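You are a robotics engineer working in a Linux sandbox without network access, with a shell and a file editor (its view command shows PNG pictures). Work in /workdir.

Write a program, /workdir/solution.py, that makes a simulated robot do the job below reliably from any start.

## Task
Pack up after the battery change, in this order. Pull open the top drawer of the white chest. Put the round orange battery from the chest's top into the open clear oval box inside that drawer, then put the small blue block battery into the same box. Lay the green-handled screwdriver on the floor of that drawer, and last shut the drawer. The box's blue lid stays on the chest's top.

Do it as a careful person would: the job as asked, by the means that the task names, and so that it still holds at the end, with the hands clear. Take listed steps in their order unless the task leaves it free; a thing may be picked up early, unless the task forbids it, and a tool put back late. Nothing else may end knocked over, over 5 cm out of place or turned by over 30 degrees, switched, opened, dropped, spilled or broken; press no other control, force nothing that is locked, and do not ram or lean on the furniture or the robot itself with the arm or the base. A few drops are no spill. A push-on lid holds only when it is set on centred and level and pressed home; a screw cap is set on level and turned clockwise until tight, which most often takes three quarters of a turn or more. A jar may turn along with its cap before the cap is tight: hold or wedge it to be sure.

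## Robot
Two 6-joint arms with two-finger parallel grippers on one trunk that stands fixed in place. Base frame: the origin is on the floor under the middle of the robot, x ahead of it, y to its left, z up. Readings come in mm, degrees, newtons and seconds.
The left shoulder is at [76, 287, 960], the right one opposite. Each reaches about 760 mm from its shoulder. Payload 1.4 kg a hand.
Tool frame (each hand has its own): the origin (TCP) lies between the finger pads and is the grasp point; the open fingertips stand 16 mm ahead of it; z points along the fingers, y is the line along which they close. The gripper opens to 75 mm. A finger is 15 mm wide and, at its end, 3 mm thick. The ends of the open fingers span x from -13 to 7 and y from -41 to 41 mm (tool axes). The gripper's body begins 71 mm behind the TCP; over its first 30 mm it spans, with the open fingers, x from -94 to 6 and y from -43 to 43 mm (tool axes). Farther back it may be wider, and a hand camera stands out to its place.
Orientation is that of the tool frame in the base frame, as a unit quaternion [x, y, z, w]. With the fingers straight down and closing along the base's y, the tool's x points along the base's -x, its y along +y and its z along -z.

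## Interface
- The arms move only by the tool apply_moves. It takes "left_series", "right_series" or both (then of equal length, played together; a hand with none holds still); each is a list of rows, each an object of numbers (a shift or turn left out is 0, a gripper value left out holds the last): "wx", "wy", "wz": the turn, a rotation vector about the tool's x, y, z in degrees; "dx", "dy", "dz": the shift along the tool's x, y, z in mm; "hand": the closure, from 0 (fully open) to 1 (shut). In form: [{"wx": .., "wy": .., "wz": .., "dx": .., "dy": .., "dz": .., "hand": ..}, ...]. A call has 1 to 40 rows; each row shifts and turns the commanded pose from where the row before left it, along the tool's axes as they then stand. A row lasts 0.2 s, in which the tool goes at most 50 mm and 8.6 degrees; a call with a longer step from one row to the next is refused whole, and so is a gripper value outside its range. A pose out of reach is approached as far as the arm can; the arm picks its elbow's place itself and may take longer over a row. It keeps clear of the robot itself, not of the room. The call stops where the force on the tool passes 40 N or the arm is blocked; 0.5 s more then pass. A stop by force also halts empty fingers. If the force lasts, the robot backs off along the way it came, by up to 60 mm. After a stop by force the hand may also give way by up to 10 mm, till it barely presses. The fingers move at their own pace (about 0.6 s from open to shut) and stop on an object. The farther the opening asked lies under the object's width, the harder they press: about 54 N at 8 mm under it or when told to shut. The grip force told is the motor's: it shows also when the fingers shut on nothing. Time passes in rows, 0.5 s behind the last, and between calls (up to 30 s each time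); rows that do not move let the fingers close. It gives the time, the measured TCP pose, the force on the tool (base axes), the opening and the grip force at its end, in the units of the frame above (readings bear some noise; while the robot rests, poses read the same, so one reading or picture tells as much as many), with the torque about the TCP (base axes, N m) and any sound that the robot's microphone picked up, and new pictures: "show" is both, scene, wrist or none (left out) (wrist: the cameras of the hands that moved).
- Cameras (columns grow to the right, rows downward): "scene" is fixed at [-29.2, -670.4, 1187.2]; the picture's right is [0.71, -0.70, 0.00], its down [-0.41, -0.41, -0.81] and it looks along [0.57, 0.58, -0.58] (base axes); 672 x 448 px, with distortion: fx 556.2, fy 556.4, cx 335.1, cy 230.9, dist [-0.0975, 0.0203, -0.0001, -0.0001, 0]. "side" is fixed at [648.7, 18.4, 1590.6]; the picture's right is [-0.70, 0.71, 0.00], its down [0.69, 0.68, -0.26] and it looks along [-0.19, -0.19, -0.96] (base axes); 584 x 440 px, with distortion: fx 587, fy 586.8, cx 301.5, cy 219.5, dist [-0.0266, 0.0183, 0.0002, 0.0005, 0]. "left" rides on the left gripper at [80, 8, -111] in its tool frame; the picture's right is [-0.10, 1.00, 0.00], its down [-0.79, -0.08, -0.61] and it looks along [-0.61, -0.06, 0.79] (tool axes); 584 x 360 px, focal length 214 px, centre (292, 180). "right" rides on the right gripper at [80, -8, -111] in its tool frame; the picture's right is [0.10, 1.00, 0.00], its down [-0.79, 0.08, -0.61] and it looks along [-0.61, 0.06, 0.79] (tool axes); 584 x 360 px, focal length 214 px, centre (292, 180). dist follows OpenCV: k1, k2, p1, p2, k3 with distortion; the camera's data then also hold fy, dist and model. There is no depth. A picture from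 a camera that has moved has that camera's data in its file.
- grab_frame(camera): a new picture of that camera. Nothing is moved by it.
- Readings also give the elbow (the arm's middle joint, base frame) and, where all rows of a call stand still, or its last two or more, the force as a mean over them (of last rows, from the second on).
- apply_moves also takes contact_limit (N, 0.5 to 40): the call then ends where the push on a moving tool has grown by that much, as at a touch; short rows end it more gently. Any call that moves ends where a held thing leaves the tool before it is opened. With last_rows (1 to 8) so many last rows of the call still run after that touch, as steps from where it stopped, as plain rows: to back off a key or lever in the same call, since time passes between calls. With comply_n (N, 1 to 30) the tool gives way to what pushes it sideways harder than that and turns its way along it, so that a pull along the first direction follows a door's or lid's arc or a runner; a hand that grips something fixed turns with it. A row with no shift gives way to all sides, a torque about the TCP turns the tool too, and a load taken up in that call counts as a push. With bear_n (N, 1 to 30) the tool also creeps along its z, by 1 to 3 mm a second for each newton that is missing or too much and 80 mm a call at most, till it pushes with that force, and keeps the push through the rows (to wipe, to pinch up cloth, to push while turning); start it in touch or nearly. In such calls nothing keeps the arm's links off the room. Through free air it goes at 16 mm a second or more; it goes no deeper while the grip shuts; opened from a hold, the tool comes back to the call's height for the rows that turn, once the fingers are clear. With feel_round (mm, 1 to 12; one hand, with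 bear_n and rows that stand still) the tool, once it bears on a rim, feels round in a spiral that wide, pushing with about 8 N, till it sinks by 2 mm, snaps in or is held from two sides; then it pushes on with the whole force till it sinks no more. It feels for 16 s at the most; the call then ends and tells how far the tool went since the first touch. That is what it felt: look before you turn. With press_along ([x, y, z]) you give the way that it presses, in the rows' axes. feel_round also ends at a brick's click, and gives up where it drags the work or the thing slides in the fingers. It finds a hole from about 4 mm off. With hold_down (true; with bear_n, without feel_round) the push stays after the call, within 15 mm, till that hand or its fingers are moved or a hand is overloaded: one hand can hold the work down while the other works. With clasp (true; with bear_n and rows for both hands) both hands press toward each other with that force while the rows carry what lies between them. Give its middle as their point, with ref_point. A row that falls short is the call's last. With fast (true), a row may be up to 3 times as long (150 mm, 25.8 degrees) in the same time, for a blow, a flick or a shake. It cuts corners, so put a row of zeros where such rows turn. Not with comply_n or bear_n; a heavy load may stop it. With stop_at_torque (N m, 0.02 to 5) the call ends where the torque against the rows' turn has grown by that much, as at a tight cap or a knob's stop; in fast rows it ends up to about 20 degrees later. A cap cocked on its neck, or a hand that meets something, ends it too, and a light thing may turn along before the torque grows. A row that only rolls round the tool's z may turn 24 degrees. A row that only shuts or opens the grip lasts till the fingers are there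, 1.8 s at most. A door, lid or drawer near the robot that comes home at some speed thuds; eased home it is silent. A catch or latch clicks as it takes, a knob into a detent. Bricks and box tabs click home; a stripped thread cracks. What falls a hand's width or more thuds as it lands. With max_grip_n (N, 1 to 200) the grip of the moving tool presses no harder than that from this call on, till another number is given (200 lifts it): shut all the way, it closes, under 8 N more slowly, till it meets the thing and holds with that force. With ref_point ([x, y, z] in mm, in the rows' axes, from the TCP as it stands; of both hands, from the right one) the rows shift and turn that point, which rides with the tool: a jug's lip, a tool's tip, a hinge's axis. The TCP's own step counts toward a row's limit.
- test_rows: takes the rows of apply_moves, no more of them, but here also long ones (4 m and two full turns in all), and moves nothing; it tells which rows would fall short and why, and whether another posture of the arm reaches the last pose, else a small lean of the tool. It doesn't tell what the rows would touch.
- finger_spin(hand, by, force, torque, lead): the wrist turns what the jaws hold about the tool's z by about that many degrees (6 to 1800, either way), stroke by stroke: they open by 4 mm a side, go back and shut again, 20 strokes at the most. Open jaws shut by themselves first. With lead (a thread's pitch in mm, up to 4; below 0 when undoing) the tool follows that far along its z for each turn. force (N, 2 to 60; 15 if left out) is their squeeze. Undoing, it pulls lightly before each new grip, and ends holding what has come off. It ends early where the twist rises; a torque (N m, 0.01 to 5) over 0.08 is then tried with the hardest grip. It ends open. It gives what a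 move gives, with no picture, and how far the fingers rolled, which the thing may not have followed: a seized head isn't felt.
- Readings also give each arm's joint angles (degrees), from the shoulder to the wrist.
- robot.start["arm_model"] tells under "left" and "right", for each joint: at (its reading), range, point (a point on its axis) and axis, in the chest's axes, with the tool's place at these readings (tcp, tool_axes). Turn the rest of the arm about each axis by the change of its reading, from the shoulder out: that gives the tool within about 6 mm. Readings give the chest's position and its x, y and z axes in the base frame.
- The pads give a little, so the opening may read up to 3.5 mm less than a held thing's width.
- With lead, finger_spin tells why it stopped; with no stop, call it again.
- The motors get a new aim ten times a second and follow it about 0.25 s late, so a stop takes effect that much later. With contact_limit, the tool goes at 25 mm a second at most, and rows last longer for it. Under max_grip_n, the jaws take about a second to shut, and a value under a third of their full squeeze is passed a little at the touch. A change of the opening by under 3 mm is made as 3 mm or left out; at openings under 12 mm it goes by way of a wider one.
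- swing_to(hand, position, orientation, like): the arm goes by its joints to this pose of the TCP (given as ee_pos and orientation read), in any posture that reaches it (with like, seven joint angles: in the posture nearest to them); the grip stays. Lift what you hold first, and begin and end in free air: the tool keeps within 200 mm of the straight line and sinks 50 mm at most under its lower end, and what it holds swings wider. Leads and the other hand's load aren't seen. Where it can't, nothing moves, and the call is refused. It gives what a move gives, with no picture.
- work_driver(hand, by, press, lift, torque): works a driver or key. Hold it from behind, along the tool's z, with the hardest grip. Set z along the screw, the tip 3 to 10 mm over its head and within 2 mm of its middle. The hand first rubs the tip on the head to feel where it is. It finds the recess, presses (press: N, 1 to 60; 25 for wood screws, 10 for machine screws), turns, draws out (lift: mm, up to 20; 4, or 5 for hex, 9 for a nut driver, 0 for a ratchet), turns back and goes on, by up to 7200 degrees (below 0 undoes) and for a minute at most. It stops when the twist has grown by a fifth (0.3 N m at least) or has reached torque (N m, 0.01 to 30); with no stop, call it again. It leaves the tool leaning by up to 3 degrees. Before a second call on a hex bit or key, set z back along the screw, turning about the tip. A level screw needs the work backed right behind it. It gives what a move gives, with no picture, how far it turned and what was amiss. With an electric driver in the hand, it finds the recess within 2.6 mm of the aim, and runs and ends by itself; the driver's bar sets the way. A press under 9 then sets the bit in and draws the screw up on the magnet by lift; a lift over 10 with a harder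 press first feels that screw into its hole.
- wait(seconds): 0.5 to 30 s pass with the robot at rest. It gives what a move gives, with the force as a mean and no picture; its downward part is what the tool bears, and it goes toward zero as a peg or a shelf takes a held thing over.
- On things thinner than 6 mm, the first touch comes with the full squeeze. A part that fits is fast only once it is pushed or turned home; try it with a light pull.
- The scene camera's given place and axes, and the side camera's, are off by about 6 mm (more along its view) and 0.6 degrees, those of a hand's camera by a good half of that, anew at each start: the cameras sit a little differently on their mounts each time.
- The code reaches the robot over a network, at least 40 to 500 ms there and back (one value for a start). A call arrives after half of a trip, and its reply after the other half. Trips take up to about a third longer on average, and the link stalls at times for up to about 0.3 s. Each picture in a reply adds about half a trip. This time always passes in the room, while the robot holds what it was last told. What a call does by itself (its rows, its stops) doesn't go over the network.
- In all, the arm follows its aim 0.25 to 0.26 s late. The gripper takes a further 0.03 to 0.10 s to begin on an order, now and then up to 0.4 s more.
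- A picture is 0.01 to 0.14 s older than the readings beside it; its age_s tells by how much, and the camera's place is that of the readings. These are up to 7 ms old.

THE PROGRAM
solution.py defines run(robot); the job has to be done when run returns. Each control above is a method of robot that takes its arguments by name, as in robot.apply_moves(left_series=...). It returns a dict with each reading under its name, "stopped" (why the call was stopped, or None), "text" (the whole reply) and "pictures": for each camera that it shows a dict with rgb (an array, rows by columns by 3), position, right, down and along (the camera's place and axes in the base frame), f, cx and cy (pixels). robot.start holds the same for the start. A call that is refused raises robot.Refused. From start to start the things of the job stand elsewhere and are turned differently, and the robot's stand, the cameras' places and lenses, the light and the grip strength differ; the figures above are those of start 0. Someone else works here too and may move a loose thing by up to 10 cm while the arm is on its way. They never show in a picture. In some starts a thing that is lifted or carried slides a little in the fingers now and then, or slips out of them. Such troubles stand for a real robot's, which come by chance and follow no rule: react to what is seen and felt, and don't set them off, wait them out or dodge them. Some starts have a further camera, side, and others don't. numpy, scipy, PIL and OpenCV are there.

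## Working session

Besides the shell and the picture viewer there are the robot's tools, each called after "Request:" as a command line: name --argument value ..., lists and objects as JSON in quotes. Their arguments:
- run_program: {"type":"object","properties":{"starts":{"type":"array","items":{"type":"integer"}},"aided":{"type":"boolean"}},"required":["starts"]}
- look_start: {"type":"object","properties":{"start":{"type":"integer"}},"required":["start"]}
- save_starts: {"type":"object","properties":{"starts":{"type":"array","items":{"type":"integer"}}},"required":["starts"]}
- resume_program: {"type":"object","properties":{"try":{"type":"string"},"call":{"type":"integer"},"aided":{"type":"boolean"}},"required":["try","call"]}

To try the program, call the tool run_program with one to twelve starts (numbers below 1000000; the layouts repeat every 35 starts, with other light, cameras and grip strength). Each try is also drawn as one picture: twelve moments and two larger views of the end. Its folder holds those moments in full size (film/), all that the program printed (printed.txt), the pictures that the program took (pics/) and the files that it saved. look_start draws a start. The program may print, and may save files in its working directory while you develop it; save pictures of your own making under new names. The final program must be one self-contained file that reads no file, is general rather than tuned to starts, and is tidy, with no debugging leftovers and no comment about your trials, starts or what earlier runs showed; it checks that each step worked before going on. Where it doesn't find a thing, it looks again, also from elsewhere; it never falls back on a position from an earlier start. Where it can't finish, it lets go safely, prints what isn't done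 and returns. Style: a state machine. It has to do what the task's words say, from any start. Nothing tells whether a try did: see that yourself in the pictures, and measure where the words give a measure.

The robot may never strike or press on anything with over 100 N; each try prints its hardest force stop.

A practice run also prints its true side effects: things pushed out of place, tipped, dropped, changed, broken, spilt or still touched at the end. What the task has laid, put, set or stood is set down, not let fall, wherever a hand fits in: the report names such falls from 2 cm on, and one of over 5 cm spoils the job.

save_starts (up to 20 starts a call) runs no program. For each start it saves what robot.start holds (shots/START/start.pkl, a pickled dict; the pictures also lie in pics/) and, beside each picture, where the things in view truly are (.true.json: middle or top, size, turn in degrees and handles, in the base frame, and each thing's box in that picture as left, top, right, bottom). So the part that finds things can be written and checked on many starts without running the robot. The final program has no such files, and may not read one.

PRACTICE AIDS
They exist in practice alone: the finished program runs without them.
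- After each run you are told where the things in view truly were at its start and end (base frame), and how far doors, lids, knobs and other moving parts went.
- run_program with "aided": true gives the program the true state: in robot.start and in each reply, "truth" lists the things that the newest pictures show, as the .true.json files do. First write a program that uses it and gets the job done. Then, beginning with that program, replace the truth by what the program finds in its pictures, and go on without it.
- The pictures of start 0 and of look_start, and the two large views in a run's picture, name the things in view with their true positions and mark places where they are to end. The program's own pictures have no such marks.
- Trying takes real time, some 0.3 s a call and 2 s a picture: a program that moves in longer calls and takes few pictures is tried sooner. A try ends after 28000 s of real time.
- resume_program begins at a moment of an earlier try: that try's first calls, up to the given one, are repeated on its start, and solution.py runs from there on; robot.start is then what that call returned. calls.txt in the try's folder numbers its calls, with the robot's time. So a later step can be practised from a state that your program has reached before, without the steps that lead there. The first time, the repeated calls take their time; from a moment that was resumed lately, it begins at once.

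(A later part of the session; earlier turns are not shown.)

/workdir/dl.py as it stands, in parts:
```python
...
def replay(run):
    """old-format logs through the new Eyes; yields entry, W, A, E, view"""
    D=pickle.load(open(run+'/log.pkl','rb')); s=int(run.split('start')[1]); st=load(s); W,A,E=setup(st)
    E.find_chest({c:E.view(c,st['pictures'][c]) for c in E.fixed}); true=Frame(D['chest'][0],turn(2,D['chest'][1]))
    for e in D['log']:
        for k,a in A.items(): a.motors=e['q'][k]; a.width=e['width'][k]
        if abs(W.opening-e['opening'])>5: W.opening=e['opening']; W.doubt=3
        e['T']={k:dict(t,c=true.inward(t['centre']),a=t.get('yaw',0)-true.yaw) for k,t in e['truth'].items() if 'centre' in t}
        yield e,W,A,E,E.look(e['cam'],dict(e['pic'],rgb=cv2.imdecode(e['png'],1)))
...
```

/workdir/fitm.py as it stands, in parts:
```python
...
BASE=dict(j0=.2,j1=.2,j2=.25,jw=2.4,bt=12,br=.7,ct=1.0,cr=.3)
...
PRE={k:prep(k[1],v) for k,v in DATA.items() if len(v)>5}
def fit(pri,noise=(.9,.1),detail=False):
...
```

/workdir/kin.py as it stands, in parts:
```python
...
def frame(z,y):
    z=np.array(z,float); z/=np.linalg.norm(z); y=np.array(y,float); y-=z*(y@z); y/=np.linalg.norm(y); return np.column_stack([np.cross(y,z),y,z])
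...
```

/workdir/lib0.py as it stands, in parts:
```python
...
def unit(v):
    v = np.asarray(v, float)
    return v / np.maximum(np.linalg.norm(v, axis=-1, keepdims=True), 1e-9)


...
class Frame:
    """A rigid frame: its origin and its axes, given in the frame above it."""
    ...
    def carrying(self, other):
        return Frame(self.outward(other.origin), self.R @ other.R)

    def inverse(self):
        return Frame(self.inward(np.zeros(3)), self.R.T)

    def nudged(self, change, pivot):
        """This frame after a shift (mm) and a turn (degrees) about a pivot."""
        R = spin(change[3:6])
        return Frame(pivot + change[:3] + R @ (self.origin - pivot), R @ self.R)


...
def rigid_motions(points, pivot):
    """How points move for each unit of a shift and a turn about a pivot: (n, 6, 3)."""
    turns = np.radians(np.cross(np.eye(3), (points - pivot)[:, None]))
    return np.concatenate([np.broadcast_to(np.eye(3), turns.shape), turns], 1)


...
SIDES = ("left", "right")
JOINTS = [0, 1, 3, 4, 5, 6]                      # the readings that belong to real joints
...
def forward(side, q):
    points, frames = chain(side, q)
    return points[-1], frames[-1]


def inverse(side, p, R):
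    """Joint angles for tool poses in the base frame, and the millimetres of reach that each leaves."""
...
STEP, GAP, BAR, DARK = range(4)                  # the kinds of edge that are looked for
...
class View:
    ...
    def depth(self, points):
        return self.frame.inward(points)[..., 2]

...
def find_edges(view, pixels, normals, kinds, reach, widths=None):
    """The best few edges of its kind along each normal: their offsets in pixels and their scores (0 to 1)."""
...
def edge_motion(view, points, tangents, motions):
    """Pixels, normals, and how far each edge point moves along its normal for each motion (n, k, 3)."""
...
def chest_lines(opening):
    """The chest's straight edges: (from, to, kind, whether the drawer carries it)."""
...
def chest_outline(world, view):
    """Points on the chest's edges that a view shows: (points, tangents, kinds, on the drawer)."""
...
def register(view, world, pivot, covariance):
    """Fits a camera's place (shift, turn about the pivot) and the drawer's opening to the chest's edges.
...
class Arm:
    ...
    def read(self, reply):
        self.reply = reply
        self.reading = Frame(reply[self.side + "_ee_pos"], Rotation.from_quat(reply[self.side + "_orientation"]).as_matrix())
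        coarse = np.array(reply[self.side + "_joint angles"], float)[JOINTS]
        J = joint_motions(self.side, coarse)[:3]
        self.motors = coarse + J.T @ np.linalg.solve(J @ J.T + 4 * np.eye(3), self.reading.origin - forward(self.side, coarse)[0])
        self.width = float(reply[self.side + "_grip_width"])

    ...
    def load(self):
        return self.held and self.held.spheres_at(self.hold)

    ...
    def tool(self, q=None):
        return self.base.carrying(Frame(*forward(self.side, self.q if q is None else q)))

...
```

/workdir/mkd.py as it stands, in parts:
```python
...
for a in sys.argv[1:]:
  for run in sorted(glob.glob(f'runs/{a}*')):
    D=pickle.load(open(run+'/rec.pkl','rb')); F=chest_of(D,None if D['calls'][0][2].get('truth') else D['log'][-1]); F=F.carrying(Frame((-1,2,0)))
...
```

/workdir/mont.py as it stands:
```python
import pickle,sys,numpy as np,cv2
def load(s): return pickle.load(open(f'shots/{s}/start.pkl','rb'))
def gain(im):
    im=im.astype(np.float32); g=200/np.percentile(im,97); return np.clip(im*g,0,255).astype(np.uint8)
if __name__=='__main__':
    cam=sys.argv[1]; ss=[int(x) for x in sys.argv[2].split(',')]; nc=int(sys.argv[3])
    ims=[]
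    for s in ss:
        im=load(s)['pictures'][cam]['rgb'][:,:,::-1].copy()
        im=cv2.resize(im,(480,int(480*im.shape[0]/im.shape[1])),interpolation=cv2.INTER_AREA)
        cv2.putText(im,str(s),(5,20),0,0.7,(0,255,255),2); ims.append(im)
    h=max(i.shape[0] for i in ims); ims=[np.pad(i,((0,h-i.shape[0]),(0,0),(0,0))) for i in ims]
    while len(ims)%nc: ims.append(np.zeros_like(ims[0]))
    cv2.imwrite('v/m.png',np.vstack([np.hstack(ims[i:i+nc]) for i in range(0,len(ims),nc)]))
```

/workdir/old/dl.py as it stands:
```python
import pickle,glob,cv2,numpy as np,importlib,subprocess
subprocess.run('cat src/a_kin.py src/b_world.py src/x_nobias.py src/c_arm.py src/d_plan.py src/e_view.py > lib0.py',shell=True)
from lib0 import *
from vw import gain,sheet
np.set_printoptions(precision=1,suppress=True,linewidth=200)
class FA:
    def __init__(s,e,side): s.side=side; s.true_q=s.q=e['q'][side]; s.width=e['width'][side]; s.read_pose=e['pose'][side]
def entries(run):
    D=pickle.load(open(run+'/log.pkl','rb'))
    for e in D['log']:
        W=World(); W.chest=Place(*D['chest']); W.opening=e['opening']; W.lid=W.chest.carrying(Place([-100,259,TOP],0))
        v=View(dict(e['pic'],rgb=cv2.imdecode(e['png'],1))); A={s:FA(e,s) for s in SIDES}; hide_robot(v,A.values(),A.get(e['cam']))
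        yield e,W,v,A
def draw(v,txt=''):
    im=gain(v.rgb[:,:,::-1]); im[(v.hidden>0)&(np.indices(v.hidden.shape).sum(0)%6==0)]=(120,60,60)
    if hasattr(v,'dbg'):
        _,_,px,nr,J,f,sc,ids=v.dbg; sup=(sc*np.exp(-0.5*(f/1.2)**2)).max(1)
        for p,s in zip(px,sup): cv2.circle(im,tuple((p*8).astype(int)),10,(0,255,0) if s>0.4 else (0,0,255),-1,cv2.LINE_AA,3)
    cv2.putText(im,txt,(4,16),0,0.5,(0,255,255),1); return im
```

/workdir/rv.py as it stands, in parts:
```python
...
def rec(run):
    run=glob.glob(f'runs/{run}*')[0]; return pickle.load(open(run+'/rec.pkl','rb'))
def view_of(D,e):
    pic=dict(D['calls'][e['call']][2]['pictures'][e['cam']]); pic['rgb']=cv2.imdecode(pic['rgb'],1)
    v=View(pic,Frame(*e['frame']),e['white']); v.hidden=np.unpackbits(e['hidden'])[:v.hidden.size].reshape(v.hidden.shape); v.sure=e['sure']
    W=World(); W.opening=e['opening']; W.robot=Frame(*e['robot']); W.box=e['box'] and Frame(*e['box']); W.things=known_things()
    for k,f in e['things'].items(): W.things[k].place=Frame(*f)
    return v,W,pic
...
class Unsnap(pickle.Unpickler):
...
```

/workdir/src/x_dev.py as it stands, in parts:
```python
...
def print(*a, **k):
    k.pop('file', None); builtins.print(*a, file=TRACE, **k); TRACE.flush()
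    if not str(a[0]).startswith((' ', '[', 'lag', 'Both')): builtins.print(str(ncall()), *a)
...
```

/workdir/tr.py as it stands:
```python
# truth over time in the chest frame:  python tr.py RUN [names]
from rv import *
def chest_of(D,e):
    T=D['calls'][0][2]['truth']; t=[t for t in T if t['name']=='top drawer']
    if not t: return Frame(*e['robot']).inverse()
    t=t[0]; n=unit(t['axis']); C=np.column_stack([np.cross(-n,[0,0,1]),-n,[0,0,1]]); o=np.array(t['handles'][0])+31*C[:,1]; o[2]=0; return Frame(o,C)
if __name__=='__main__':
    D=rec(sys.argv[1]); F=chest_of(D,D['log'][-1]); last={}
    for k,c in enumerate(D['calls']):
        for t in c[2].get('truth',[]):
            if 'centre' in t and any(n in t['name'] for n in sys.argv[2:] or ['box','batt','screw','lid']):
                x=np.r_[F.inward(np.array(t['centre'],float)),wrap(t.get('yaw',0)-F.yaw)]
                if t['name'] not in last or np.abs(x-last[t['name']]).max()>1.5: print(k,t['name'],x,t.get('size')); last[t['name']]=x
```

```bash
cd /workdir && export OMP_NUM_THREADS=1 OPENBLAS_NUM_THREADS=1 && cat > fit2.py <<'E'
from fitm import *
import fitm
# split features for automatic relevance determination
for rows in PRE.values():
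    for f,_,_,_ in rows:
        for k in ('link','axes','gain','tq','sag','bt','br','ct','jw','back'):
            for i in range(f[k].shape[1]): f[f'{k}{i}_']=f[k][:,i:i+1]
pri=dict(j0=.2,j1=.2,j2=.25,cr=.3)
for k,n,s in (('jw',3,2.4),('bt',3,12),('br',3,.7),('ct',3,1),('link',5,2),('axes',5,.1),('gain',6,.1),('tq',3,.2),('sag',3,.2),('back',3,.05)):
    for i in range(n): pri[f'{k}{i}_']=s
noise=[.9,.1]; l=fit(pri,noise); print(fit(BASE),l)
for it in range(3):
    for k in pri:
        for m in (2,.5):
            l2=fit({**pri,k:pri[k]*m},noise)
            if l2>l: l=l2; pri[k]*=m; break
    for i in (0,1):
        for m in (1.4,.7):
            n=list(noise); n[i]*=m; l2=fit(pri,n)
            if l2>l: l=l2; noise=n; break
    print(it,l,noise,{k:round(v,2) for k,v in pri.items()},flush=True)
_,loo,P=fit(pri,noise,detail=True)
names=[k for k in pri for _ in range(3 if k=='cr' else 1)]
M=np.array(list(P.values()))
for n,m,s in zip(names,M.mean(0),M.std(0)): print(n,'%.2f %.2f'%(m,s),end='; ')
C=np.corrcoef(M.T)
print()
for i in range(len(names)):
    for j in range(i):
        if abs(C[i,j])>.7: print(names[i],names[j],'%.2f'%C[i,j],'slope %.2f'%(C[i,j]*M[:,i].std()/M[:,j].std()))
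for x in sorted(loo,key=lambda x:-x[3])[:12]: print(*x[:3],'chi %.0f view sd %.1f pred sd %.1f'%x[3:])
E
time python fit2.py
```

```text
-971.617776368955 -806.3464889397264
0 -716.3319365223408 [0.63, 0.1] {'j0': 0.1, 'j1': 0.2, 'j2': 0.25, 'cr': 0.15, 'jw0_': 2.4, 'jw1_': 1.2, 'jw2_': 2.4, 'bt0_': 12, 'bt1_': 6.0, 'bt2_': 6.0, 'br0_': 0.35, 'br1_': 0.7, 'br2_': 0.35, 'ct0_': 1, 'ct1_': 0.5, 'ct2_': 0.5, 'link0_': 2, 'link1_': 1.0, 'link2_': 2, 'link3_': 1.0, 'link4_': 2, 'axes0_': 0.05, 'axes1_': 0.1, 'axes2_': 0.05, 'axes3_': 0.1, 'axes4_': 0.05, 'gain0_': 0.2, 'gain1_': 0.05, 'gain2_': 0.2, 'gain3_': 0.05, 'gain4_': 0.2, 'gain5_': 0.05, 'tq0_': 0.2, 'tq1_': 0.2, 'tq2_': 0.1, 'sag0_': 0.1, 'sag1_': 0.1, 'sag2_': 0.2, 'back0_': 0.05, 'back1_': 0.1, 'back2_': 0.05}
1 -688.4355443201246 [0.63, 0.1] {'j0': 0.2, 'j1': 0.2, 'j2': 0.25, 'cr': 0.15, 'jw0_': 2.4, 'jw1_': 1.2, 'jw2_': 2.4, 'bt0_': 12, 'bt1_': 3.0, 'bt2_': 3.0, 'br0_': 0.17, 'br1_': 0.7, 'br2_': 0.35, 'ct0_': 1, 'ct1_': 0.5, 'ct2_': 0.5, 'link0_': 2, 'link1_': 0.5, 'link2_': 2, 'link3_': 0.5, 'link4_': 2, 'axes0_': 0.1, 'axes1_': 0.1, 'axes2_': 0.03, 'axes3_': 0.1, 'axes4_': 0.03, 'gain0_': 0.4, 'gain1_': 0.03, 'gain2_': 0.2, 'gain3_': 0.03, 'gain4_': 0.2, 'gain5_': 0.03, 'tq0_': 0.2, 'tq1_': 0.1, 'tq2_': 0.05, 'sag0_': 0.05, 'sag1_': 0.1, 'sag2_': 0.2, 'back0_': 0.05, 'back1_': 0.1, 'back2_': 0.05}
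2 -683.9294232881833 [0.63, 0.1] {'j0': 0.2, 'j1': 0.2, 'j2': 0.25, 'cr': 0.15, 'jw0_': 2.4, 'jw1_': 1.2, 'jw2_': 2.4, 'bt0_': 12, 'bt1_': 3.0, 'bt2_': 1.5, 'br0_': 0.17, 'br1_': 0.7, 'br2_': 0.35, 'ct0_': 1, 'ct1_': 0.5, 'ct2_': 0.5, 'link0_': 2, 'link1_': 0.5, 'link2_': 2, 'link3_': 0.25, 'link4_': 2, 'axes0_': 0.1, 'axes1_': 0.1, 'axes2_': 0.01, 'axes3_': 0.1, 'axes4_': 0.01, 'gain0_': 0.4, 'gain1_': 0.01, 'gain2_': 0.2, 'gain3_': 0.01, 'gain4_': 0.2, 'gain5_': 0.01, 'tq0_': 0.2, 'tq1_': 0.05, 'tq2_': 0.1, 'sag0_': 0.03, 'sag1_': 0.1, 'sag2_': 0.2, 'back0_': 0.05, 'back1_': 0.1, 'back2_': 0.05}
j0 -0.03 0.09; j1 0.04 0.14; j2 -0.02 0.11; cr -0.01 0.14; cr -0.00 0.17; cr -0.01 0.05; jw0_ 0.60 2.28; jw1_ -0.22 1.33; jw2_ 0.09 1.90; bt0_ 4.14 9.00; bt1_ -1.65 2.44; bt2_ 0.15 1.18; br0_ 0.00 0.14; br1_ -0.64 0.31; br2_ -0.07 0.29; ct0_ -0.80 0.43; ct1_ 0.04 0.27; ct2_ -0.05 0.20; link0_ -1.77 1.35; link1_ -0.08 0.16; link2_ -0.06 1.65; link3_ -0.00 0.03; link4_ -0.84 1.37; axes0_ -0.00 0.06; axes1_ 0.01 0.06; axes2_ -0.00 0.00; axes3_ 0.01 0.07; axes4_ -0.00 0.00; gain0_ -0.24 0.19; gain1_ -0.00 0.00; gain2_ -0.05 0.16; gain3_ 0.00 0.00; gain4_ -0.09 0.09; gain5_ -0.00 0.00; tq0_ -0.06 0.10; tq1_ 0.00 0.00; tq2_ 0.00 0.01; sag0_ 0.00 0.00; sag1_ 0.00 0.06; sag2_ -0.07 0.07; back0_ 0.01 0.02; back1_ 0.05 0.06; back2_ 0.01 0.01; 
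jw1_ j0 0.82 slope 11.67
bt0_ jw0_ 0.98 slope 3.86
br1_ j1 -0.71 slope -1.64
br1_ j2 -0.83 slope -2.33
ct1_ cr -0.99 slope -5.01
link2_ j2 0.90 slope 13.41
link2_ br1_ -0.72 slope -3.79
sag0_ j1 0.88 slope 0.02
sag0_ br1_ -0.76 slope -0.01
sag0_ gain1_ 0.71 slope 2.57
sag1_ gain1_ -0.72 slope -50.82
sag1_ gain3_ 0.85 slope 44.45
sag2_ tq0_ 0.82 slope 0.58
back0_ sag0_ 0.71 slope 5.59
back2_ tq2_ 0.99 slope 2.45
('015_start12', 'right') 148 [ -5.4  -2.3   0.5   0.0   0.1  -0.5] chi 34 view sd 6.8 pred sd 7.0
('015_start7', 'right') 157 [ -1.5  -4.8  -0.4  -0.0   0.0  -0.2] chi 31 view sd 8.5 pred sd 8.6
('016_start13', 'left') 22 [  3.7   3.4  -1.2  -0.2   1.0  -0.8] chi 28 view sd 2.5 pred sd 3.4
('016_start3', 'left') 48 [ -1.5  -0.1   3.5   0.4   0.4  -0.0] chi 28 view sd 7.9 pred sd 8.3
('015_start12', 'right') 146 [ -6.0  -2.8   0.9  -0.0   0.1  -0.4] chi 26 view sd 8.7 pred sd 8.9
('015_start12', 'right') 118 [ -4.9  -6.5   1.1   0.1   0.2  -0.9] chi 24 view sd 2.9 pred sd 3.4
('016_start13', 'left') 51 [  0.2  -2.5   0.2   0.1  -0.7   0.3] chi 23 view sd 30.0 pred sd 30.0
('015_start12', 'right') 116 [ -5.1  -5.5   2.0   0.2   0.3  -0.8] chi 22 view sd 2.8 pred sd 3.5
('016_start13', 'left') 163 [ -1.8  -2.7   2.1   0.6   0.6   0.8] chi 21 view sd 5.4 pred sd 5.6
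('016_start20', 'right') 106 [ -6.2   0.1   0.2  -0.5   0.2   0.0] chi 21 view sd 1.6 pred sd 2.8
('016_start13', 'left') 151 [  0.4   1.9   2.1   0.4  -0.5   0.3] chi 19 view sd 3.4 pred sd 3.7
('016_start22', 'right') 90 [ -3.4   0.2   0.4  -0.3  -0.8  -0.1] chi 19 view sd 3.3 pred sd 4.0
real	0m9.705s
user	0m9.388s
sys	0m0.201s
```

```bash
cd /workdir && export OMP_NUM_THREADS=1 OPENBLAS_NUM_THREADS=1 && cat > fit3.py <<'E'
from fitm import *
print('base',fit(BASE))
for j0 in (.2,2):
  for j in (.25,1,3):
    for bt in (2,5,12): print(j0,j,bt,round(fit({**BASE,'j0':j0,'j1':j,'j2':j,'bt':bt})))
for key in (('015_start12','right'),('016_start20','right')):
    D=rec_=pickle.load(open('runs/'+key[0]+'/rec.pkl','rb'))
    res=[]
    for c in D['calls']:
        r=c[2]
        if key[1]+'_ee_pos' in r: res.append(np.array(r[key[1]+'_ee_pos'])-forward(key[1],np.array(r[key[1]+'_joint angles'])[JOINTS])[0])
    print(key,np.mean(res,0),np.std(res,0))
    for f,y,C,r in PRE[key]:
        print(r['call'],r['m'],'y',y,'sd',np.sqrt(np.diag(C))[:3],r['held'])
E
python fit3.py
```

```text
base -971.617776368955
0.2 0.25 2 -1090
0.2 0.25 5 -949
0.2 0.25 12 -969
0.2 1 2 -1066
0.2 1 5 -937
0.2 1 12 -958
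0.2 3 2 -1103
0.2 3 5 -977
0.2 3 12 -997
2 0.25 2 -1109
2 0.25 5 -968
2 0.25 12 -988
2 1 2 -1085
2 1 5 -956
2 1 12 -977
2 3 2 -1122
2 3 5 -996
2 3 12 -1016
('015_start12', 'right') [  0.0   0.0   0.0] [  0.2   0.2   0.3]
6 [ 62.3  31.2  71.4  57.2 135.0 -96.5] y [ 11.3 -16.6  -8.6  -3.4   2.2   0.0] sd [  5.7   5.9   3.3] None
8 [ 79.3  14.2  83.7  60.7 145.3 -85.6] y [ 17.2 -12.3  -7.4  -4.4   1.3   0.1] sd [  7.0   7.2   6.3] None
84 [ 22.3  61.1  85.6   7.8  81.9 -21.1] y [  4.4 -10.6  -2.1  -1.1   4.5  -0.3] sd [  3.2   3.0   1.2] None
89 [ 35.8  50.8  97.7  14.2 101.5 -81.8] y [  7.9 -13.1  -4.3  -2.0   4.2  -0.2] sd [  6.0   2.8   7.3] None
93 [ 17.4  55.4  99.8  -0.3  80.3 -27.0] y [  4.7  -5.4  -1.5  -0.8   4.5   0.0] sd [  0.8   0.7   0.9] None
95 [ 17.5  61.5  96.5  -3.1  80.1 -26.5] y [  5.2  -6.1  -1.3  -0.7   4.5  -0.0] sd [  0.9   0.9   1.0] None
105 [ 17.3  56.6  99.6  -0.9  80.1 -27.3] y [  4.1  -5.3  -2.3  -0.7   4.6   0.0] sd [  0.8   0.8   1.0] blue battery
112 [ -0.4  37.7  47.9  62.2  53.5  58.3] y [  3.4  -2.1  -3.2   0.5   5.2  -0.2] sd [  9.2   4.2   3.8] None
116 [ 29.2  78.8  48.0  42.6  88.9 -14.5] y [ -0.1 -17.3   5.5  -1.7   4.6  -1.2] sd [  1.8   1.9   1.0] None
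118 [ 29.6  84.8  41.5  39.9  89.0 -14.7] y [ -1.1 -19.9   4.6  -1.9   4.7  -1.4] sd [  1.9   1.9   1.1] None
126 [ 29.4  79.7  47.0  40.6  88.4 -14.7] y [ -1.4 -17.3   3.3  -1.8   4.6  -1.1] sd [  1.8   1.9   1.0] blue battery
129 [ 44.4  83.8  67.2   1.7 103.7   3.0] y [  9.3 -17.9  -1.8  -2.7   3.6  -0.3] sd [  3.1   3.2   0.3] blue battery
141 [ 44.0  84.8  65.9   4.4 103.8   3.8] y [  8.3 -18.0  -2.1  -2.6   3.8  -0.2] sd [  4.2   4.3   0.3] None
146 [ 11.0  78.8  52.8  28.5 100.7 -110.6] y [ -4.2  -9.1  -2.8   0.0   4.8  -0.9] sd [  3.4   4.7   6.4] None
148 [ 10.8  86.8  42.9  28.6 101.2 -111.0] y [ -7.4 -11.7  -3.3  -0.1   4.9  -1.2] sd [  2.7   4.0   4.9] None
159 [ 11.0  81.5  50.5  28.5 100.5 -110.9] y [ -5.3 -12.4  -3.1  -0.2   5.0  -1.2] sd [  4.4   6.2   8.8] screwdriver
162 [ 50.8  79.8  74.9  19.6  93.9 -72.4] y [ 11.7 -16.5   3.9  -3.6   3.7  -0.6] sd [  1.9   1.9   1.8] screwdriver
178 [ 50.4  81.0  80.6  14.5  92.8 -72.1] y [ 11.4 -16.3   4.5  -3.8   3.5  -0.7] sd [  2.5   2.7   2.7] None
('016_start20', 'right') [ -0.0  -0.1   0.0] [  0.2   0.2   0.3]
11 [ 47.6  -2.3  91.4  56.0 123.6 -102.9] y [  6.6 -12.9  -6.6  -3.6   1.1   0.4] sd [  5.0   5.3   4.0] None
13 [ 71.0  13.5  85.8  50.6 139.2 -99.3] y [ 10.9  -7.9  -1.7  -4.6  -0.4   0.4] sd [  7.3   7.4   5.6] None
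64 [ 30.0  83.5  57.1 -15.9  93.4 -101.4] y [  8.4  -4.6  -7.1  -3.2   1.9  -0.2] sd [ 10.0   8.4   6.3] None
68 [ 31.4  86.4  65.0 -38.9 127.1  22.7] y [  8.7  -6.5  -5.3  -3.0   2.7  -0.4] sd [ 13.1  12.6   0.3] None
70 [ 30.4  95.6  49.9 -32.9 126.3  22.1] y [  6.0  -3.8  -5.0  -2.9   2.7  -0.5] sd [  1.5   2.9   1.9] None
80 [ 31.1  87.8  63.7 -36.5 126.6  22.2] y [ 11.5  -5.6  -5.5  -3.1   2.6  -0.6] sd [  1.3   1.1   0.1] orange battery
83 [ 34.9  92.6  68.0 -46.4 106.2  14.5] y [ 12.9  -7.6  -5.5  -3.3   1.8  -0.3] sd [ 10.0  13.1   0.7] orange battery
97 [ 34.7  94.0  67.3 -46.9 106.2  14.2] y [ 13.3  -9.1  -7.1  -3.1   2.2  -0.4] sd [ 14.9  17.2   0.7] None
101 [ 41.5 106.4  38.6 -17.6 108.7 -88.1] y [  6.6  -7.0  -4.6  -3.8   2.0  -0.3] sd [  2.5   2.7   1.6] None
106 [ 18.2  77.3  49.5  40.9  83.1 -32.4] y [ -2.5  -5.1   2.8  -2.7   3.0   1.1] sd [  0.9   0.7   1.1] None
108 [ 17.8  83.5  44.2  37.5  83.4 -30.5] y [ -4.3  -5.0   2.9  -2.7   3.0   1.1] sd [  1.1   0.8   1.2] None
119 [ 17.7  78.7  49.7  38.7  83.1 -30.2] y [ -3.0  -4.7   2.0  -2.7   3.1   1.1] sd [  0.9   0.7   1.0] blue battery
122 [ 35.3  94.1  63.1 -36.9 108.2  23.8] y [ 12.0 -11.6  -4.4  -3.2   1.8  -0.2] sd [ 12.0  15.5   0.8] blue battery
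133 [ 35.6  94.6  63.2 -36.5 108.5  24.2] y [ 11.6 -11.3  -5.8  -3.1   2.2  -0.3] sd [ 14.2  17.3   0.8] None
138 [  1.8  76.1  54.5  45.8  88.6 110.1] y [ -4.3  -0.2   0.6  -1.3   3.6   1.4] sd [  3.3   1.2   2.1] None
140 [  1.4  80.8  52.2  42.3  88.6 110.1] y [ -4.5   0.0   0.9  -1.3   3.5   1.4] sd [  2.8   1.0   1.5] None
149 [  1.3  77.2  55.4  43.4  88.9 109.8] y [ -4.1  -1.0  -0.6  -1.3   3.6   1.3] sd [  4.3   1.2   2.3] screwdriver
152 [ 35.0  76.3  83.9   6.2  97.0  98.5] y [  7.4 -10.5   0.3  -3.6   2.3   0.6] sd [  1.5   1.9   0.9] screwdriver
168 [ 35.6  78.0  85.7   4.0  98.9  97.9] y [  5.4  -8.2   0.8  -3.3   2.7   0.6] sd [  2.6   3.4   1.2] None
```

```bash
cd /workdir && export OMP_NUM_THREADS=1 OPENBLAS_NUM_THREADS=1 && cat > fit4.py <<'E'
from fitm import *
for rows in PRE.values():
    for f,_,_,_ in rows:
        for k in ('link','axes','gain','tq','sag','bt','br','ct','jw','back'):
            for i in range(f[k].shape[1]): f[f'{k}{i}_']=f[k][:,i:i+1]
pri=dict(jw0_=2.4,jw1_=2,jw2_=2.4,bt0_=12,bt1_=5,bt2_=3,br0_=.3,br1_=.7,br2_=.5,link0_=3,link2_=3,link4_=3,gain0_=.4,gain2_=.2,gain4_=.2,j0=.2,j1=.2,j2=.25,ct=.8,cr=.2)
l,loo,P=fit(pri,(.65,.1),detail=True); print(l)
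print(' '*22,*[k[:5].rjust(5) for k in list(pri)[:15]])
for k,p in sorted(P.items(),key=lambda x:x[1][0]): print(k[0].ljust(13),k[1].ljust(6),p[:15], np.array(rec:=pickle.load(open('runs/'+k[0]+'/rec.pkl','rb'))['calls'][0][2][k[1]+'_joint angles'])[[0]])
E
python fit4.py
```

```text
-741.092799365
                        jw0_  jw1_  jw2_  bt0_  bt1_  bt2_  br0_  br1_  br2_ link0 link2 link4 gain0 gain2 gain4
016_start3    left   [ -4.0  -0.6   3.1 -16.1   1.6   3.0   0.0  -0.6   0.4  -0.1   1.9   0.3  -0.3  -0.1   0.0] [ 35.7]
015_start7    left   [ -3.1  -2.0  -3.9 -11.7  -4.6   1.5   0.0  -1.1   0.6  -2.5   1.9   0.3  -0.2  -0.3  -0.2] [ 22.7]
016_start29   left   [ -2.8   1.4   0.8  -7.9  -2.0   2.9   0.0  -0.9  -0.1  -1.5   2.1  -1.7   0.0   0.1   0.0] [ 28.2]
015_start6    left   [ -1.8   1.5   0.9  -7.7  -5.8   0.8  -0.0  -0.3   0.1  -1.3  -0.5  -0.3  -0.3   0.0  -0.2] [ 20.6]
016_start6    left   [ -1.7   1.6   1.3  -5.5  -3.6  -0.0  -0.1  -0.6  -0.1  -1.2   0.3  -1.6  -0.2  -0.0  -0.1] [ 20.6]
016_start6    right  [ -1.1  -0.2   1.2  -0.8  -3.2   1.7  -0.1  -0.8   0.1  -2.6   0.5   0.7  -0.1   0.1  -0.2] [ 14.0]
015_start12   left   [ -1.0   0.4  -2.8  -2.7  -5.7   0.4   0.4  -0.6   0.1  -1.7  -1.4  -0.9  -0.4  -0.0   0.0] [ 28.5]
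016_start18   right  [ -0.9  -0.7   2.9   0.9  -4.3   1.1  -0.1  -1.2   0.0  -2.3   1.7  -0.5  -0.1  -0.0  -0.2] [  7.2]
016_start31   right  [ -0.1  -1.6   3.0   3.4  -4.8   3.0  -0.2  -0.2  -0.2  -2.6  -0.2  -0.1  -0.2   0.1  -0.3] [ 13.1]
016_start18   left   [  0.6  -0.6   1.7   3.9  -0.7   0.8   0.0  -0.4   0.2  -1.8  -0.5  -1.5  -0.5  -0.0  -0.3] [ 29.4]
016_start3    right  [  0.7  -2.0   0.7   6.5  -2.7   2.7  -0.1  -0.6  -0.5  -1.1   1.6  -0.1  -0.1   0.0  -0.3] [ 16.8]
015_start7    right  [  0.9  -2.8   0.8   5.9  -4.6   0.5  -0.2  -0.7  -0.6  -0.9   0.9  -0.9  -0.2  -0.1  -0.2] [ 18.2]
015_start2    left   [  1.3  -0.4   0.3   4.7  -2.0  -2.2   0.2  -0.7   0.2  -1.1  -1.0  -0.8  -0.4  -0.0  -0.2] [ 16.0]
016_start13   right  [  1.4   1.0  -1.4   8.3  -0.1  -1.2   0.1  -0.7   0.4  -2.1   0.1  -0.3  -0.2  -0.0  -0.0] [  7.2]
016_start22   left   [  1.6   2.4  -0.5   8.0  -5.0  -1.1   0.2  -0.3  -0.6  -3.0  -2.6  -2.3  -0.5   0.1  -0.3] [ 24.9]
016_start20   left   [  1.7   1.0  -2.7   9.1  -1.8  -1.7   0.4  -0.9  -0.2  -0.8  -0.5  -2.4  -0.5   0.0  -0.2] [ 27.3]
016_start31   left   [  2.1  -1.3  -3.5  12.1  -0.7   0.5  -0.1  -0.6   0.3  -2.2  -1.1  -1.1  -0.1   0.0  -0.0] [ 38.0]
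016_start29   right  [  2.2  -0.2   0.7  12.2  -1.0   1.0   0.0  -0.4  -0.0  -3.0  -1.6  -0.6  -0.2   0.1  -0.2] [  5.2]
016_start22   right  [  2.5  -2.2  -0.3  13.6  -2.3  -1.5  -0.2  -0.9  -0.8  -2.4   1.3   2.0  -0.2  -0.2  -0.0] [ 19.1]
015_start2    right  [  2.5   0.3   0.6  12.1  -0.6  -0.5   0.1   0.0  -0.1  -0.6  -2.2   0.7  -0.2  -0.0  -0.4] [ 23.6]
016_start13   left   [  3.5  -0.7  -0.3  15.2  -1.9  -4.3   0.4  -1.4  -0.2  -1.7   0.6   1.0  -0.4   0.1  -0.1] [ 26.2]
016_start20   right  [  4.2   1.2  -0.3  11.7   1.1  -1.5   0.1  -0.5   0.6  -2.7  -1.0  -5.9  -0.5  -0.4  -0.1] [ 17.3]
015_start12   right  [  4.9  -1.0   0.2  17.1   7.3   0.6  -0.3  -0.2  -0.7  -7.6  -4.8  -7.0   0.3  -0.6   0.1] [ 15.0]
```

```bash
cd /workdir && export OMP_NUM_THREADS=1 OPENBLAS_NUM_THREADS=1 && python t27.py 015 016; python rv.py 2 015_start12:116,146,162,178
```

```text
015_start12 6c(3,-3,-0) 6b(1,-3,-0) 6d(3,-3,-0) 8c(2,-3,-0) 8b(1,-4,-0) 11c(3,-3,-0) 11d(3,-1,-0) 13c(3,-2,-0) 36c(4,-2,-0) 38c(3,-3,-0) 41c(4,-2,-0) 56c*(6,1,2) 59c*(-7,8,-12) 116b(-5,-1,-0) 118b(-6,-1,-0) 126b*(-3,-1,3) 129b*(3,-2,2) 162d*(17,-6,-7)
015_start2 11c(2,-3,-0) 13c(3,-3,-0) 13b(3,-2,-0) 32b(3,-2,-0) 34d(3,-3,-0) 56c*(1,-2,6) 72b(3,-3,-0) 83b*(3,-3,0) 86b*(1,-7,1) 106d(2,-5,-0) 108d(2,-5,-0) 114d*(2,-6,2) 117d*(1,-4,1)
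015_start6 6c(2,-4,-0) 8c(3,-5,-0) 11b(3,-4,13) 37c(4,-3,-0) 39c(3,-3,-0) 39b(2,-2,4)
015_start7 6c(4,-2,-0) 8c(3,-3,-0) 11c(4,-3,-0) 11b(1,-4,4) 11d(2,-3,-0) 13b(-0,-3,4) 13d(-1,-4,-0) 51c(4,-1,-0) 51b(4,-1,-0) 53c(4,-1,-0) 55c(3,-2,-0) 79c*(4,2,-1) 112b*(-1,-2,3) 115b*(-1,-4,-1) 120b*(3,-2,-8) 122b*(-1,1,-7) 124b*(0,1,-7) 125b*(0,1,-7) 128b*(-4,-4,-1) 146d(1,-5,-0) 148d(-0,-5,-0) 157d*(0,-6,2) 161d*(3,1,6)
016_start13 11c(3,-2,-0) 13c(4,-0,-0) 63c*(-0,-7,1) 66c*(4,5,-0) 134d*(1,-1,-4) 163d*(3,-3,1)
016_start18 6c(3,-3,-0) 8c(3,-3,-0) 11c(2,-4,-0) 11d(1,-4,-0) 13c(7,4,-0) 42c(3,-3,-0) 44c(4,-0,-0) 49d(4,-2,-0) 56c(2,-4,-0) 60c(3,-3,-0) 67c(3,-2,-0) 67b(3,2,-0) 74b(2,-2,4) 76c(3,-2,-0) 97c(3,-1,-0) 111c(2,-3,-0) 126c*(4,1,1) 129c*(-4,3,-2) 163b*(-2,-2,-2)
016_start20 6c(3,-5,-0) 8c(3,-4,-0) 8b(4,-1,-0) 8d(5,-2,-0) 11b(4,-2,-0) 13c(2,-3,-0) 58b(4,0,-0) 58d(2,-3,-0) 64c(2,-4,-0) 80c*(8,-10,1) 83c*(11,-5,2) 122b*(7,-4,4) 138d(4,-1,-0) 149d*(4,-0,3) 152d*(3,-4,9)
016_start22 40c(5,-2,-0) 54c*(8,-7,1) 57c*(-2,-4,3) 87d(4,-1,-0) 120d*(3,-4,-1) 123d*(2,-1,-5)
016_start29 6c(3,-2,-0) 6d(3,-2,-0) 8c(3,-2,-0) 8d(3,-2,-0) 11c(3,-2,-0) 39c(4,-2,-0) 56c*(9,-5,1) 59c*(5,-1,9) 97b*(0,-3,5) 133d*(6,0,-1) 137d*(2,-6,2)
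016_start3 54b(4,1,-0) 78c*(2,-3,1) 81c*(4,-2,-0) 113b*(3,-3,-2) 132d(3,-2,-0) 134d(3,-2,-0) 142d*(1,-3,3)
016_start31 6c(3,-3,-0) 11c(3,-3,-0) 11d(1,-4,-0) 13c(5,1,-0) 38c(5,-2,-0) 41c(3,-3,-0) 56c*(-0,-5,2) 90b*(-1,-3,2) 124d*(-1,2,3) 127d*(-1,2,-9)
016_start6 6c(3,-4,-0) 8c(2,-5,-0) 11b(2,-4,13) 13d(-2,-3,-0) 38b(4,-0,-0) 42c(2,-3,-0) 57c*(10,-9,0) 60c*(9,-11,7) 73b(4,-2,-0) 85b*(10,2,4) 93b*(1,-4,-4) 95b*(3,-3,-4) 97b*(4,2,-4) 98b*(4,2,-4) 101b*(-6,-0,1) 145d*(2,-2,-4)
```

View /workdir/v/m.png

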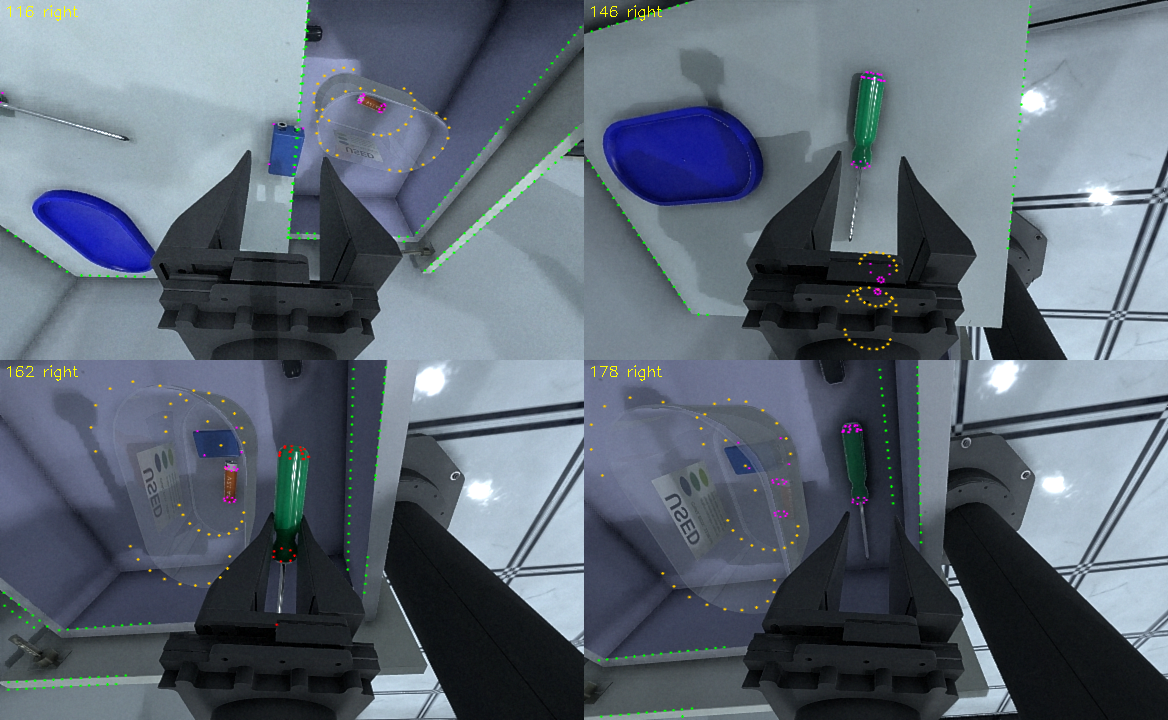

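```bash
cd /workdir && export OMP_NUM_THREADS=1 OPENBLAS_NUM_THREADS=1 && cat > t29.py <<'E'
from rv import *
np.set_printoptions(precision=3,suppress=True,linewidth=200)
for run in ('015_start12','016_start20','016_start13','016_start18','015_start2','016_start3'):
    D=rec(run)
    for side in SIDES:
        p=D['calls'][0][2]['pictures'][side]; print(run,side,{k:v for k,v in p.items() if k not in('rgb','position','right','down','along')})
        es=[e for e in D['log'] if e['cam']==side and e['sure']][:8]; out=[]
        for s in (.97,.985,1,1.015,1.03):
            tot=[]
            for e in es:
                v,W,_=view_of(D,e); v.focal=v.focal*s
                c,I,su=register(v,W,v.frame.origin,np.diag(np.r_[[5]*3,[.7]*3,.5]**2)); tot.append(su.mean())
            out.append(np.mean(tot))
        print('   ',np.array(out))
E
python t29.py
```

```text
015_start12 left {'f': 213.5, 'cx': 292.0, 'cy': 180.0, 'age_s': 0.033}
    [0.738 0.752 0.76  0.74  0.735]
015_start12 right {'f': 213.5, 'cx': 292.0, 'cy': 180.0, 'age_s': 0.019}
    [0.81  0.827 0.833 0.826 0.797]
016_start20 left {'f': 213.5, 'cx': 292.0, 'cy': 180.0, 'age_s': 0.038}
    [0.74  0.747 0.74  0.736 0.729]
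016_start20 right {'f': 213.5, 'cx': 292.0, 'cy': 180.0, 'age_s': 0.046}
    [0.84  0.848 0.848 0.846 0.831]
016_start13 left {'f': 213.5, 'cx': 292.0, 'cy': 180.0, 'age_s': 0.116}
    [0.795 0.806 0.793 0.79  0.763]
016_start13 right {'f': 213.5, 'cx': 292.0, 'cy': 180.0, 'age_s': 0.102}
    [0.832 0.849 0.854 0.837 0.814]
016_start18 left {'f': 213.5, 'cx': 292.0, 'cy': 180.0, 'age_s': 0.024}
    [0.759 0.778 0.782 0.779 0.748]
016_start18 right {'f': 213.5, 'cx': 292.0, 'cy': 180.0, 'age_s': 0.041}
    [0.773 0.791 0.803 0.79  0.766]
015_start2 left {'f': 213.5, 'cx': 292.0, 'cy': 180.0, 'age_s': 0.04}
    [0.815 0.835 0.844 0.839 0.826]
015_start2 right {'f': 213.5, 'cx': 292.0, 'cy': 180.0, 'age_s': 0.025}
    [0.86  0.871 0.871 0.871 0.859]
016_start3 left {'f': 213.5, 'cx': 292.0, 'cy': 180.0, 'age_s': 0.115}
    [0.808 0.818 0.823 0.824 0.816]
016_start3 right {'f': 213.5, 'cx': 292.0, 'cy': 180.0, 'age_s': 0.129}
    [0.805 0.816 0.819 0.815 0.8  ]
```

```bash
cd /workdir && export OMP_NUM_THREADS=1 OPENBLAS_NUM_THREADS=1 && cat tr.py dl.py && cat > mkd2.py <<'E'
# per-view edge residuals with line ids -> data2.pkl
from tr import *
out={}
def outline_ids(world,view):
    P,T,K,M=chest_outline(world,view); ids=np.zeros(len(P),int); L=chest_lines(world.opening); names=[]
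    d=[]
    for a,b,k,m in L:
        a=np.array(a,float)-[0,m*world.opening,0]; b=np.array(b,float)-[0,m*world.opening,0]; u=unit(b-a); t=np.clip((P-a)@u,0,np.linalg.norm(b-a)); d.append(np.linalg.norm(P-a-t[:,None]*u,axis=1))
    for a,b,k,m in L:
        u=unit(np.subtract(b,a)); ax=np.argmax(np.abs(u)); names.append(('bar',round(a[2])) if k==BAR else ('xyz'[ax],*[round(float(a[i])) for i in range(3) if i!=ax],int(m)))
    return P,T,K,M,[names[i] for i in np.argmin(d,0)]
for a in sys.argv[1:]:
  for run in sorted(glob.glob(f'runs/{a}*')):
    D=pickle.load(open(run+'/rec.pkl','rb')); F=chest_of(D,None if D['calls'][0][2].get('truth') else D['log'][-1]); F=F.carrying(Frame((-1,2,0)))
    S=Unsnap(io.BytesIO([x for x in D['snaps'] if x[1]=='find_chest'][0][2])).load()
    for side in SIDES:
        rows=[]
        for e in D['log']:
            if e['cam']!=side or not e['sure']: continue
            rs=[c for c in D['calls'][:e['call']+1] if side+'_ee_pos' in c[2]]; arm=S.arms[side]; arm.read(rs[-1][2]); v,W,_=view_of(D,e)
            if run.endswith('015_start12') and e['call'] in (162,178): v.frame=Frame(v.frame.origin-[17,0,0],v.frame.R)
            piv=v.frame.carrying(arm.mount.inverse()).origin
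            c,I,s=register(v,W,piv,np.diag(np.r_[[3]*3,[.5]*3,.5]**2)); v.frame=v.frame.nudged(c,piv); W.opening=max(W.opening+c[6],0); piv=v.frame.carrying(arm.mount.inverse()).origin
            P,T,K,M,ids=outline_ids(W,v)
            motions=-np.concatenate([rigid_motions(P,piv),M[:,None,None]*[0,1.0,0]],1); px,nr,J=edge_motion(v,P,T,motions)
            found,sc=find_edges(v,px,nr,K,8,np.where(K==BAR,9,2)*v.focal[0]/v.depth(P))
            pull=sc*np.exp(-.5*(found/1.5)**2); k=pull.argmax(1); n=np.arange(len(P)); w=pull[n,k]/(pull.sum(1)+.15)
            Kk=np.kron(np.eye(2),F.R); tool=F.carrying(v.frame).carrying(arm.mount.inverse())
            rows.append(dict(call=e['call'],m=arm.motors.copy(),p=tool.origin,R=tool.R,J=np.hstack([J[:,:6]@Kk.T,J[:,6:]]),J3=-J[:,:3],res=found[n,k],w=w,ids=ids,depth=v.depth(P),held=e['held'] and e['held'][0],mount=arm.mount.origin,px=px,nr=nr))
        out[run[5:],side]=rows
pickle.dump(out,open('data2.pkl','wb'))
E
time python mkd2.py 015 016
```

```text
# truth over time in the chest frame:  python tr.py RUN [names]
from rv import *
def chest_of(D,e):
    T=D['calls'][0][2]['truth']; t=[t for t in T if t['name']=='top drawer']
    if not t: return Frame(*e['robot']).inverse()
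    t=t[0]; n=unit(t['axis']); C=np.column_stack([np.cross(-n,[0,0,1]),-n,[0,0,1]]); o=np.array(t['handles'][0])+31*C[:,1]; o[2]=0; return Frame(o,C)
if __name__=='__main__':
    D=rec(sys.argv[1]); F=chest_of(D,D['log'][-1]); last={}
    for k,c in enumerate(D['calls']):
        for t in c[2].get('truth',[]):
            if 'centre' in t and any(n in t['name'] for n in sys.argv[2:] or ['box','batt','screw','lid']):
                x=np.r_[F.inward(np.array(t['centre'],float)),wrap(t.get('yaw',0)-F.yaw)]
                if t['name'] not in last or np.abs(x-last[t['name']]).max()>1.5: print(k,t['name'],x,t.get('size')); last[t['name']]=x
import pickle,glob,cv2,numpy as np,subprocess,os,sys,time
subprocess.run('cat src/[a-w]_*.py > lib_%d.py'%os.getpid(),shell=True)
exec(compile(open('lib_%d.py'%os.getpid()).read(),'lib0.py','exec')); os.replace('lib_%d.py'%os.getpid(),'lib0.py')
from vw import gain,sheet
from mont import load
from lay import layout
np.set_printoptions(precision=1,suppress=True,linewidth=200)
class Stub:
    def __init__(s,start): s.start=start
def setup(start):
    rb=Stub(start); W=World(); A={s:Arm(rb,s,W) for s in SIDES}; A['left'].other=A['right']; A['right'].other=A['left']
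    return W,A,Eyes(rb,W,A)
def true_chest(s):
    T,C,H=layout(s); o=H-31*(-C[:,1]); o[2]=0; return Frame(o,C)
def show(v,txt='',W=None):
    im=gain(np.clip(np.exp(v.log[...,:1]+np.dstack([v.log[...,2],0*v.log[...,0],v.log[...,1]])-0.3*v.log[...,1:2]-0.2*v.log[...,2:])-0.08,0,9)*100)
    im[(v.hidden>0)&(np.indices(v.hidden.shape).sum(0)%6==0)]=(120,60,60)
    if W is not None:
        P=chest_outline(W,v)[0]
        if len(P): dots(im,v.project(P),(0,255,0))
    cv2.putText(im,txt,(4,16),0,0.5,(0,255,255),1); return im
def dots(im,px,col,r=8):
    for p in px:
        if np.abs(p).max()<2000: cv2.circle(im,tuple((p*8).astype(int)),r,col,-1,cv2.LINE_AA,3)
def replay(run):
    """old-format logs through the new Eyes; yields entry, W, A, E, view"""
    D=pickle.load(open(run+'/log.pkl','rb')); s=int(run.split('start')[1]); st=load(s); W,A,E=setup(st)
    E.find_chest({c:E.view(c,st['pictures'][c]) for c in E.fixed}); true=Frame(D['chest'][0],turn(2,D['chest'][1]))
    for e in D['log']:
        for k,a in A.items(): a.motors=e['q'][k]; a.width=e['width'][k]
        if abs(W.opening-e['opening'])>5: W.opening=e['opening']; W.doubt=3
        e['T']={k:dict(t,c=true.inward(t['centre']),a=t.get('yaw',0)-true.yaw) for k,t in e['truth'].items() if 'centre' in t}
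        yield e,W,A,E,E.look(e['cam'],dict(e['pic'],rgb=cv2.imdecode(e['png'],1)))
def cached(x):
    v=View(dict(x['pic'],rgb=cv2.imdecode(x['png'],1)),Frame(*x['frame']),x['white']); v.hidden=np.unpackbits(x['hidden'])[:v.hidden.size].reshape(v.hidden.shape); v.sure=x['sure']
    W=World(); W.opening=x['opening']; W.robot=Frame(); return v,W
real	0m23.969s
user	0m23.740s
sys	0m0.161s
```

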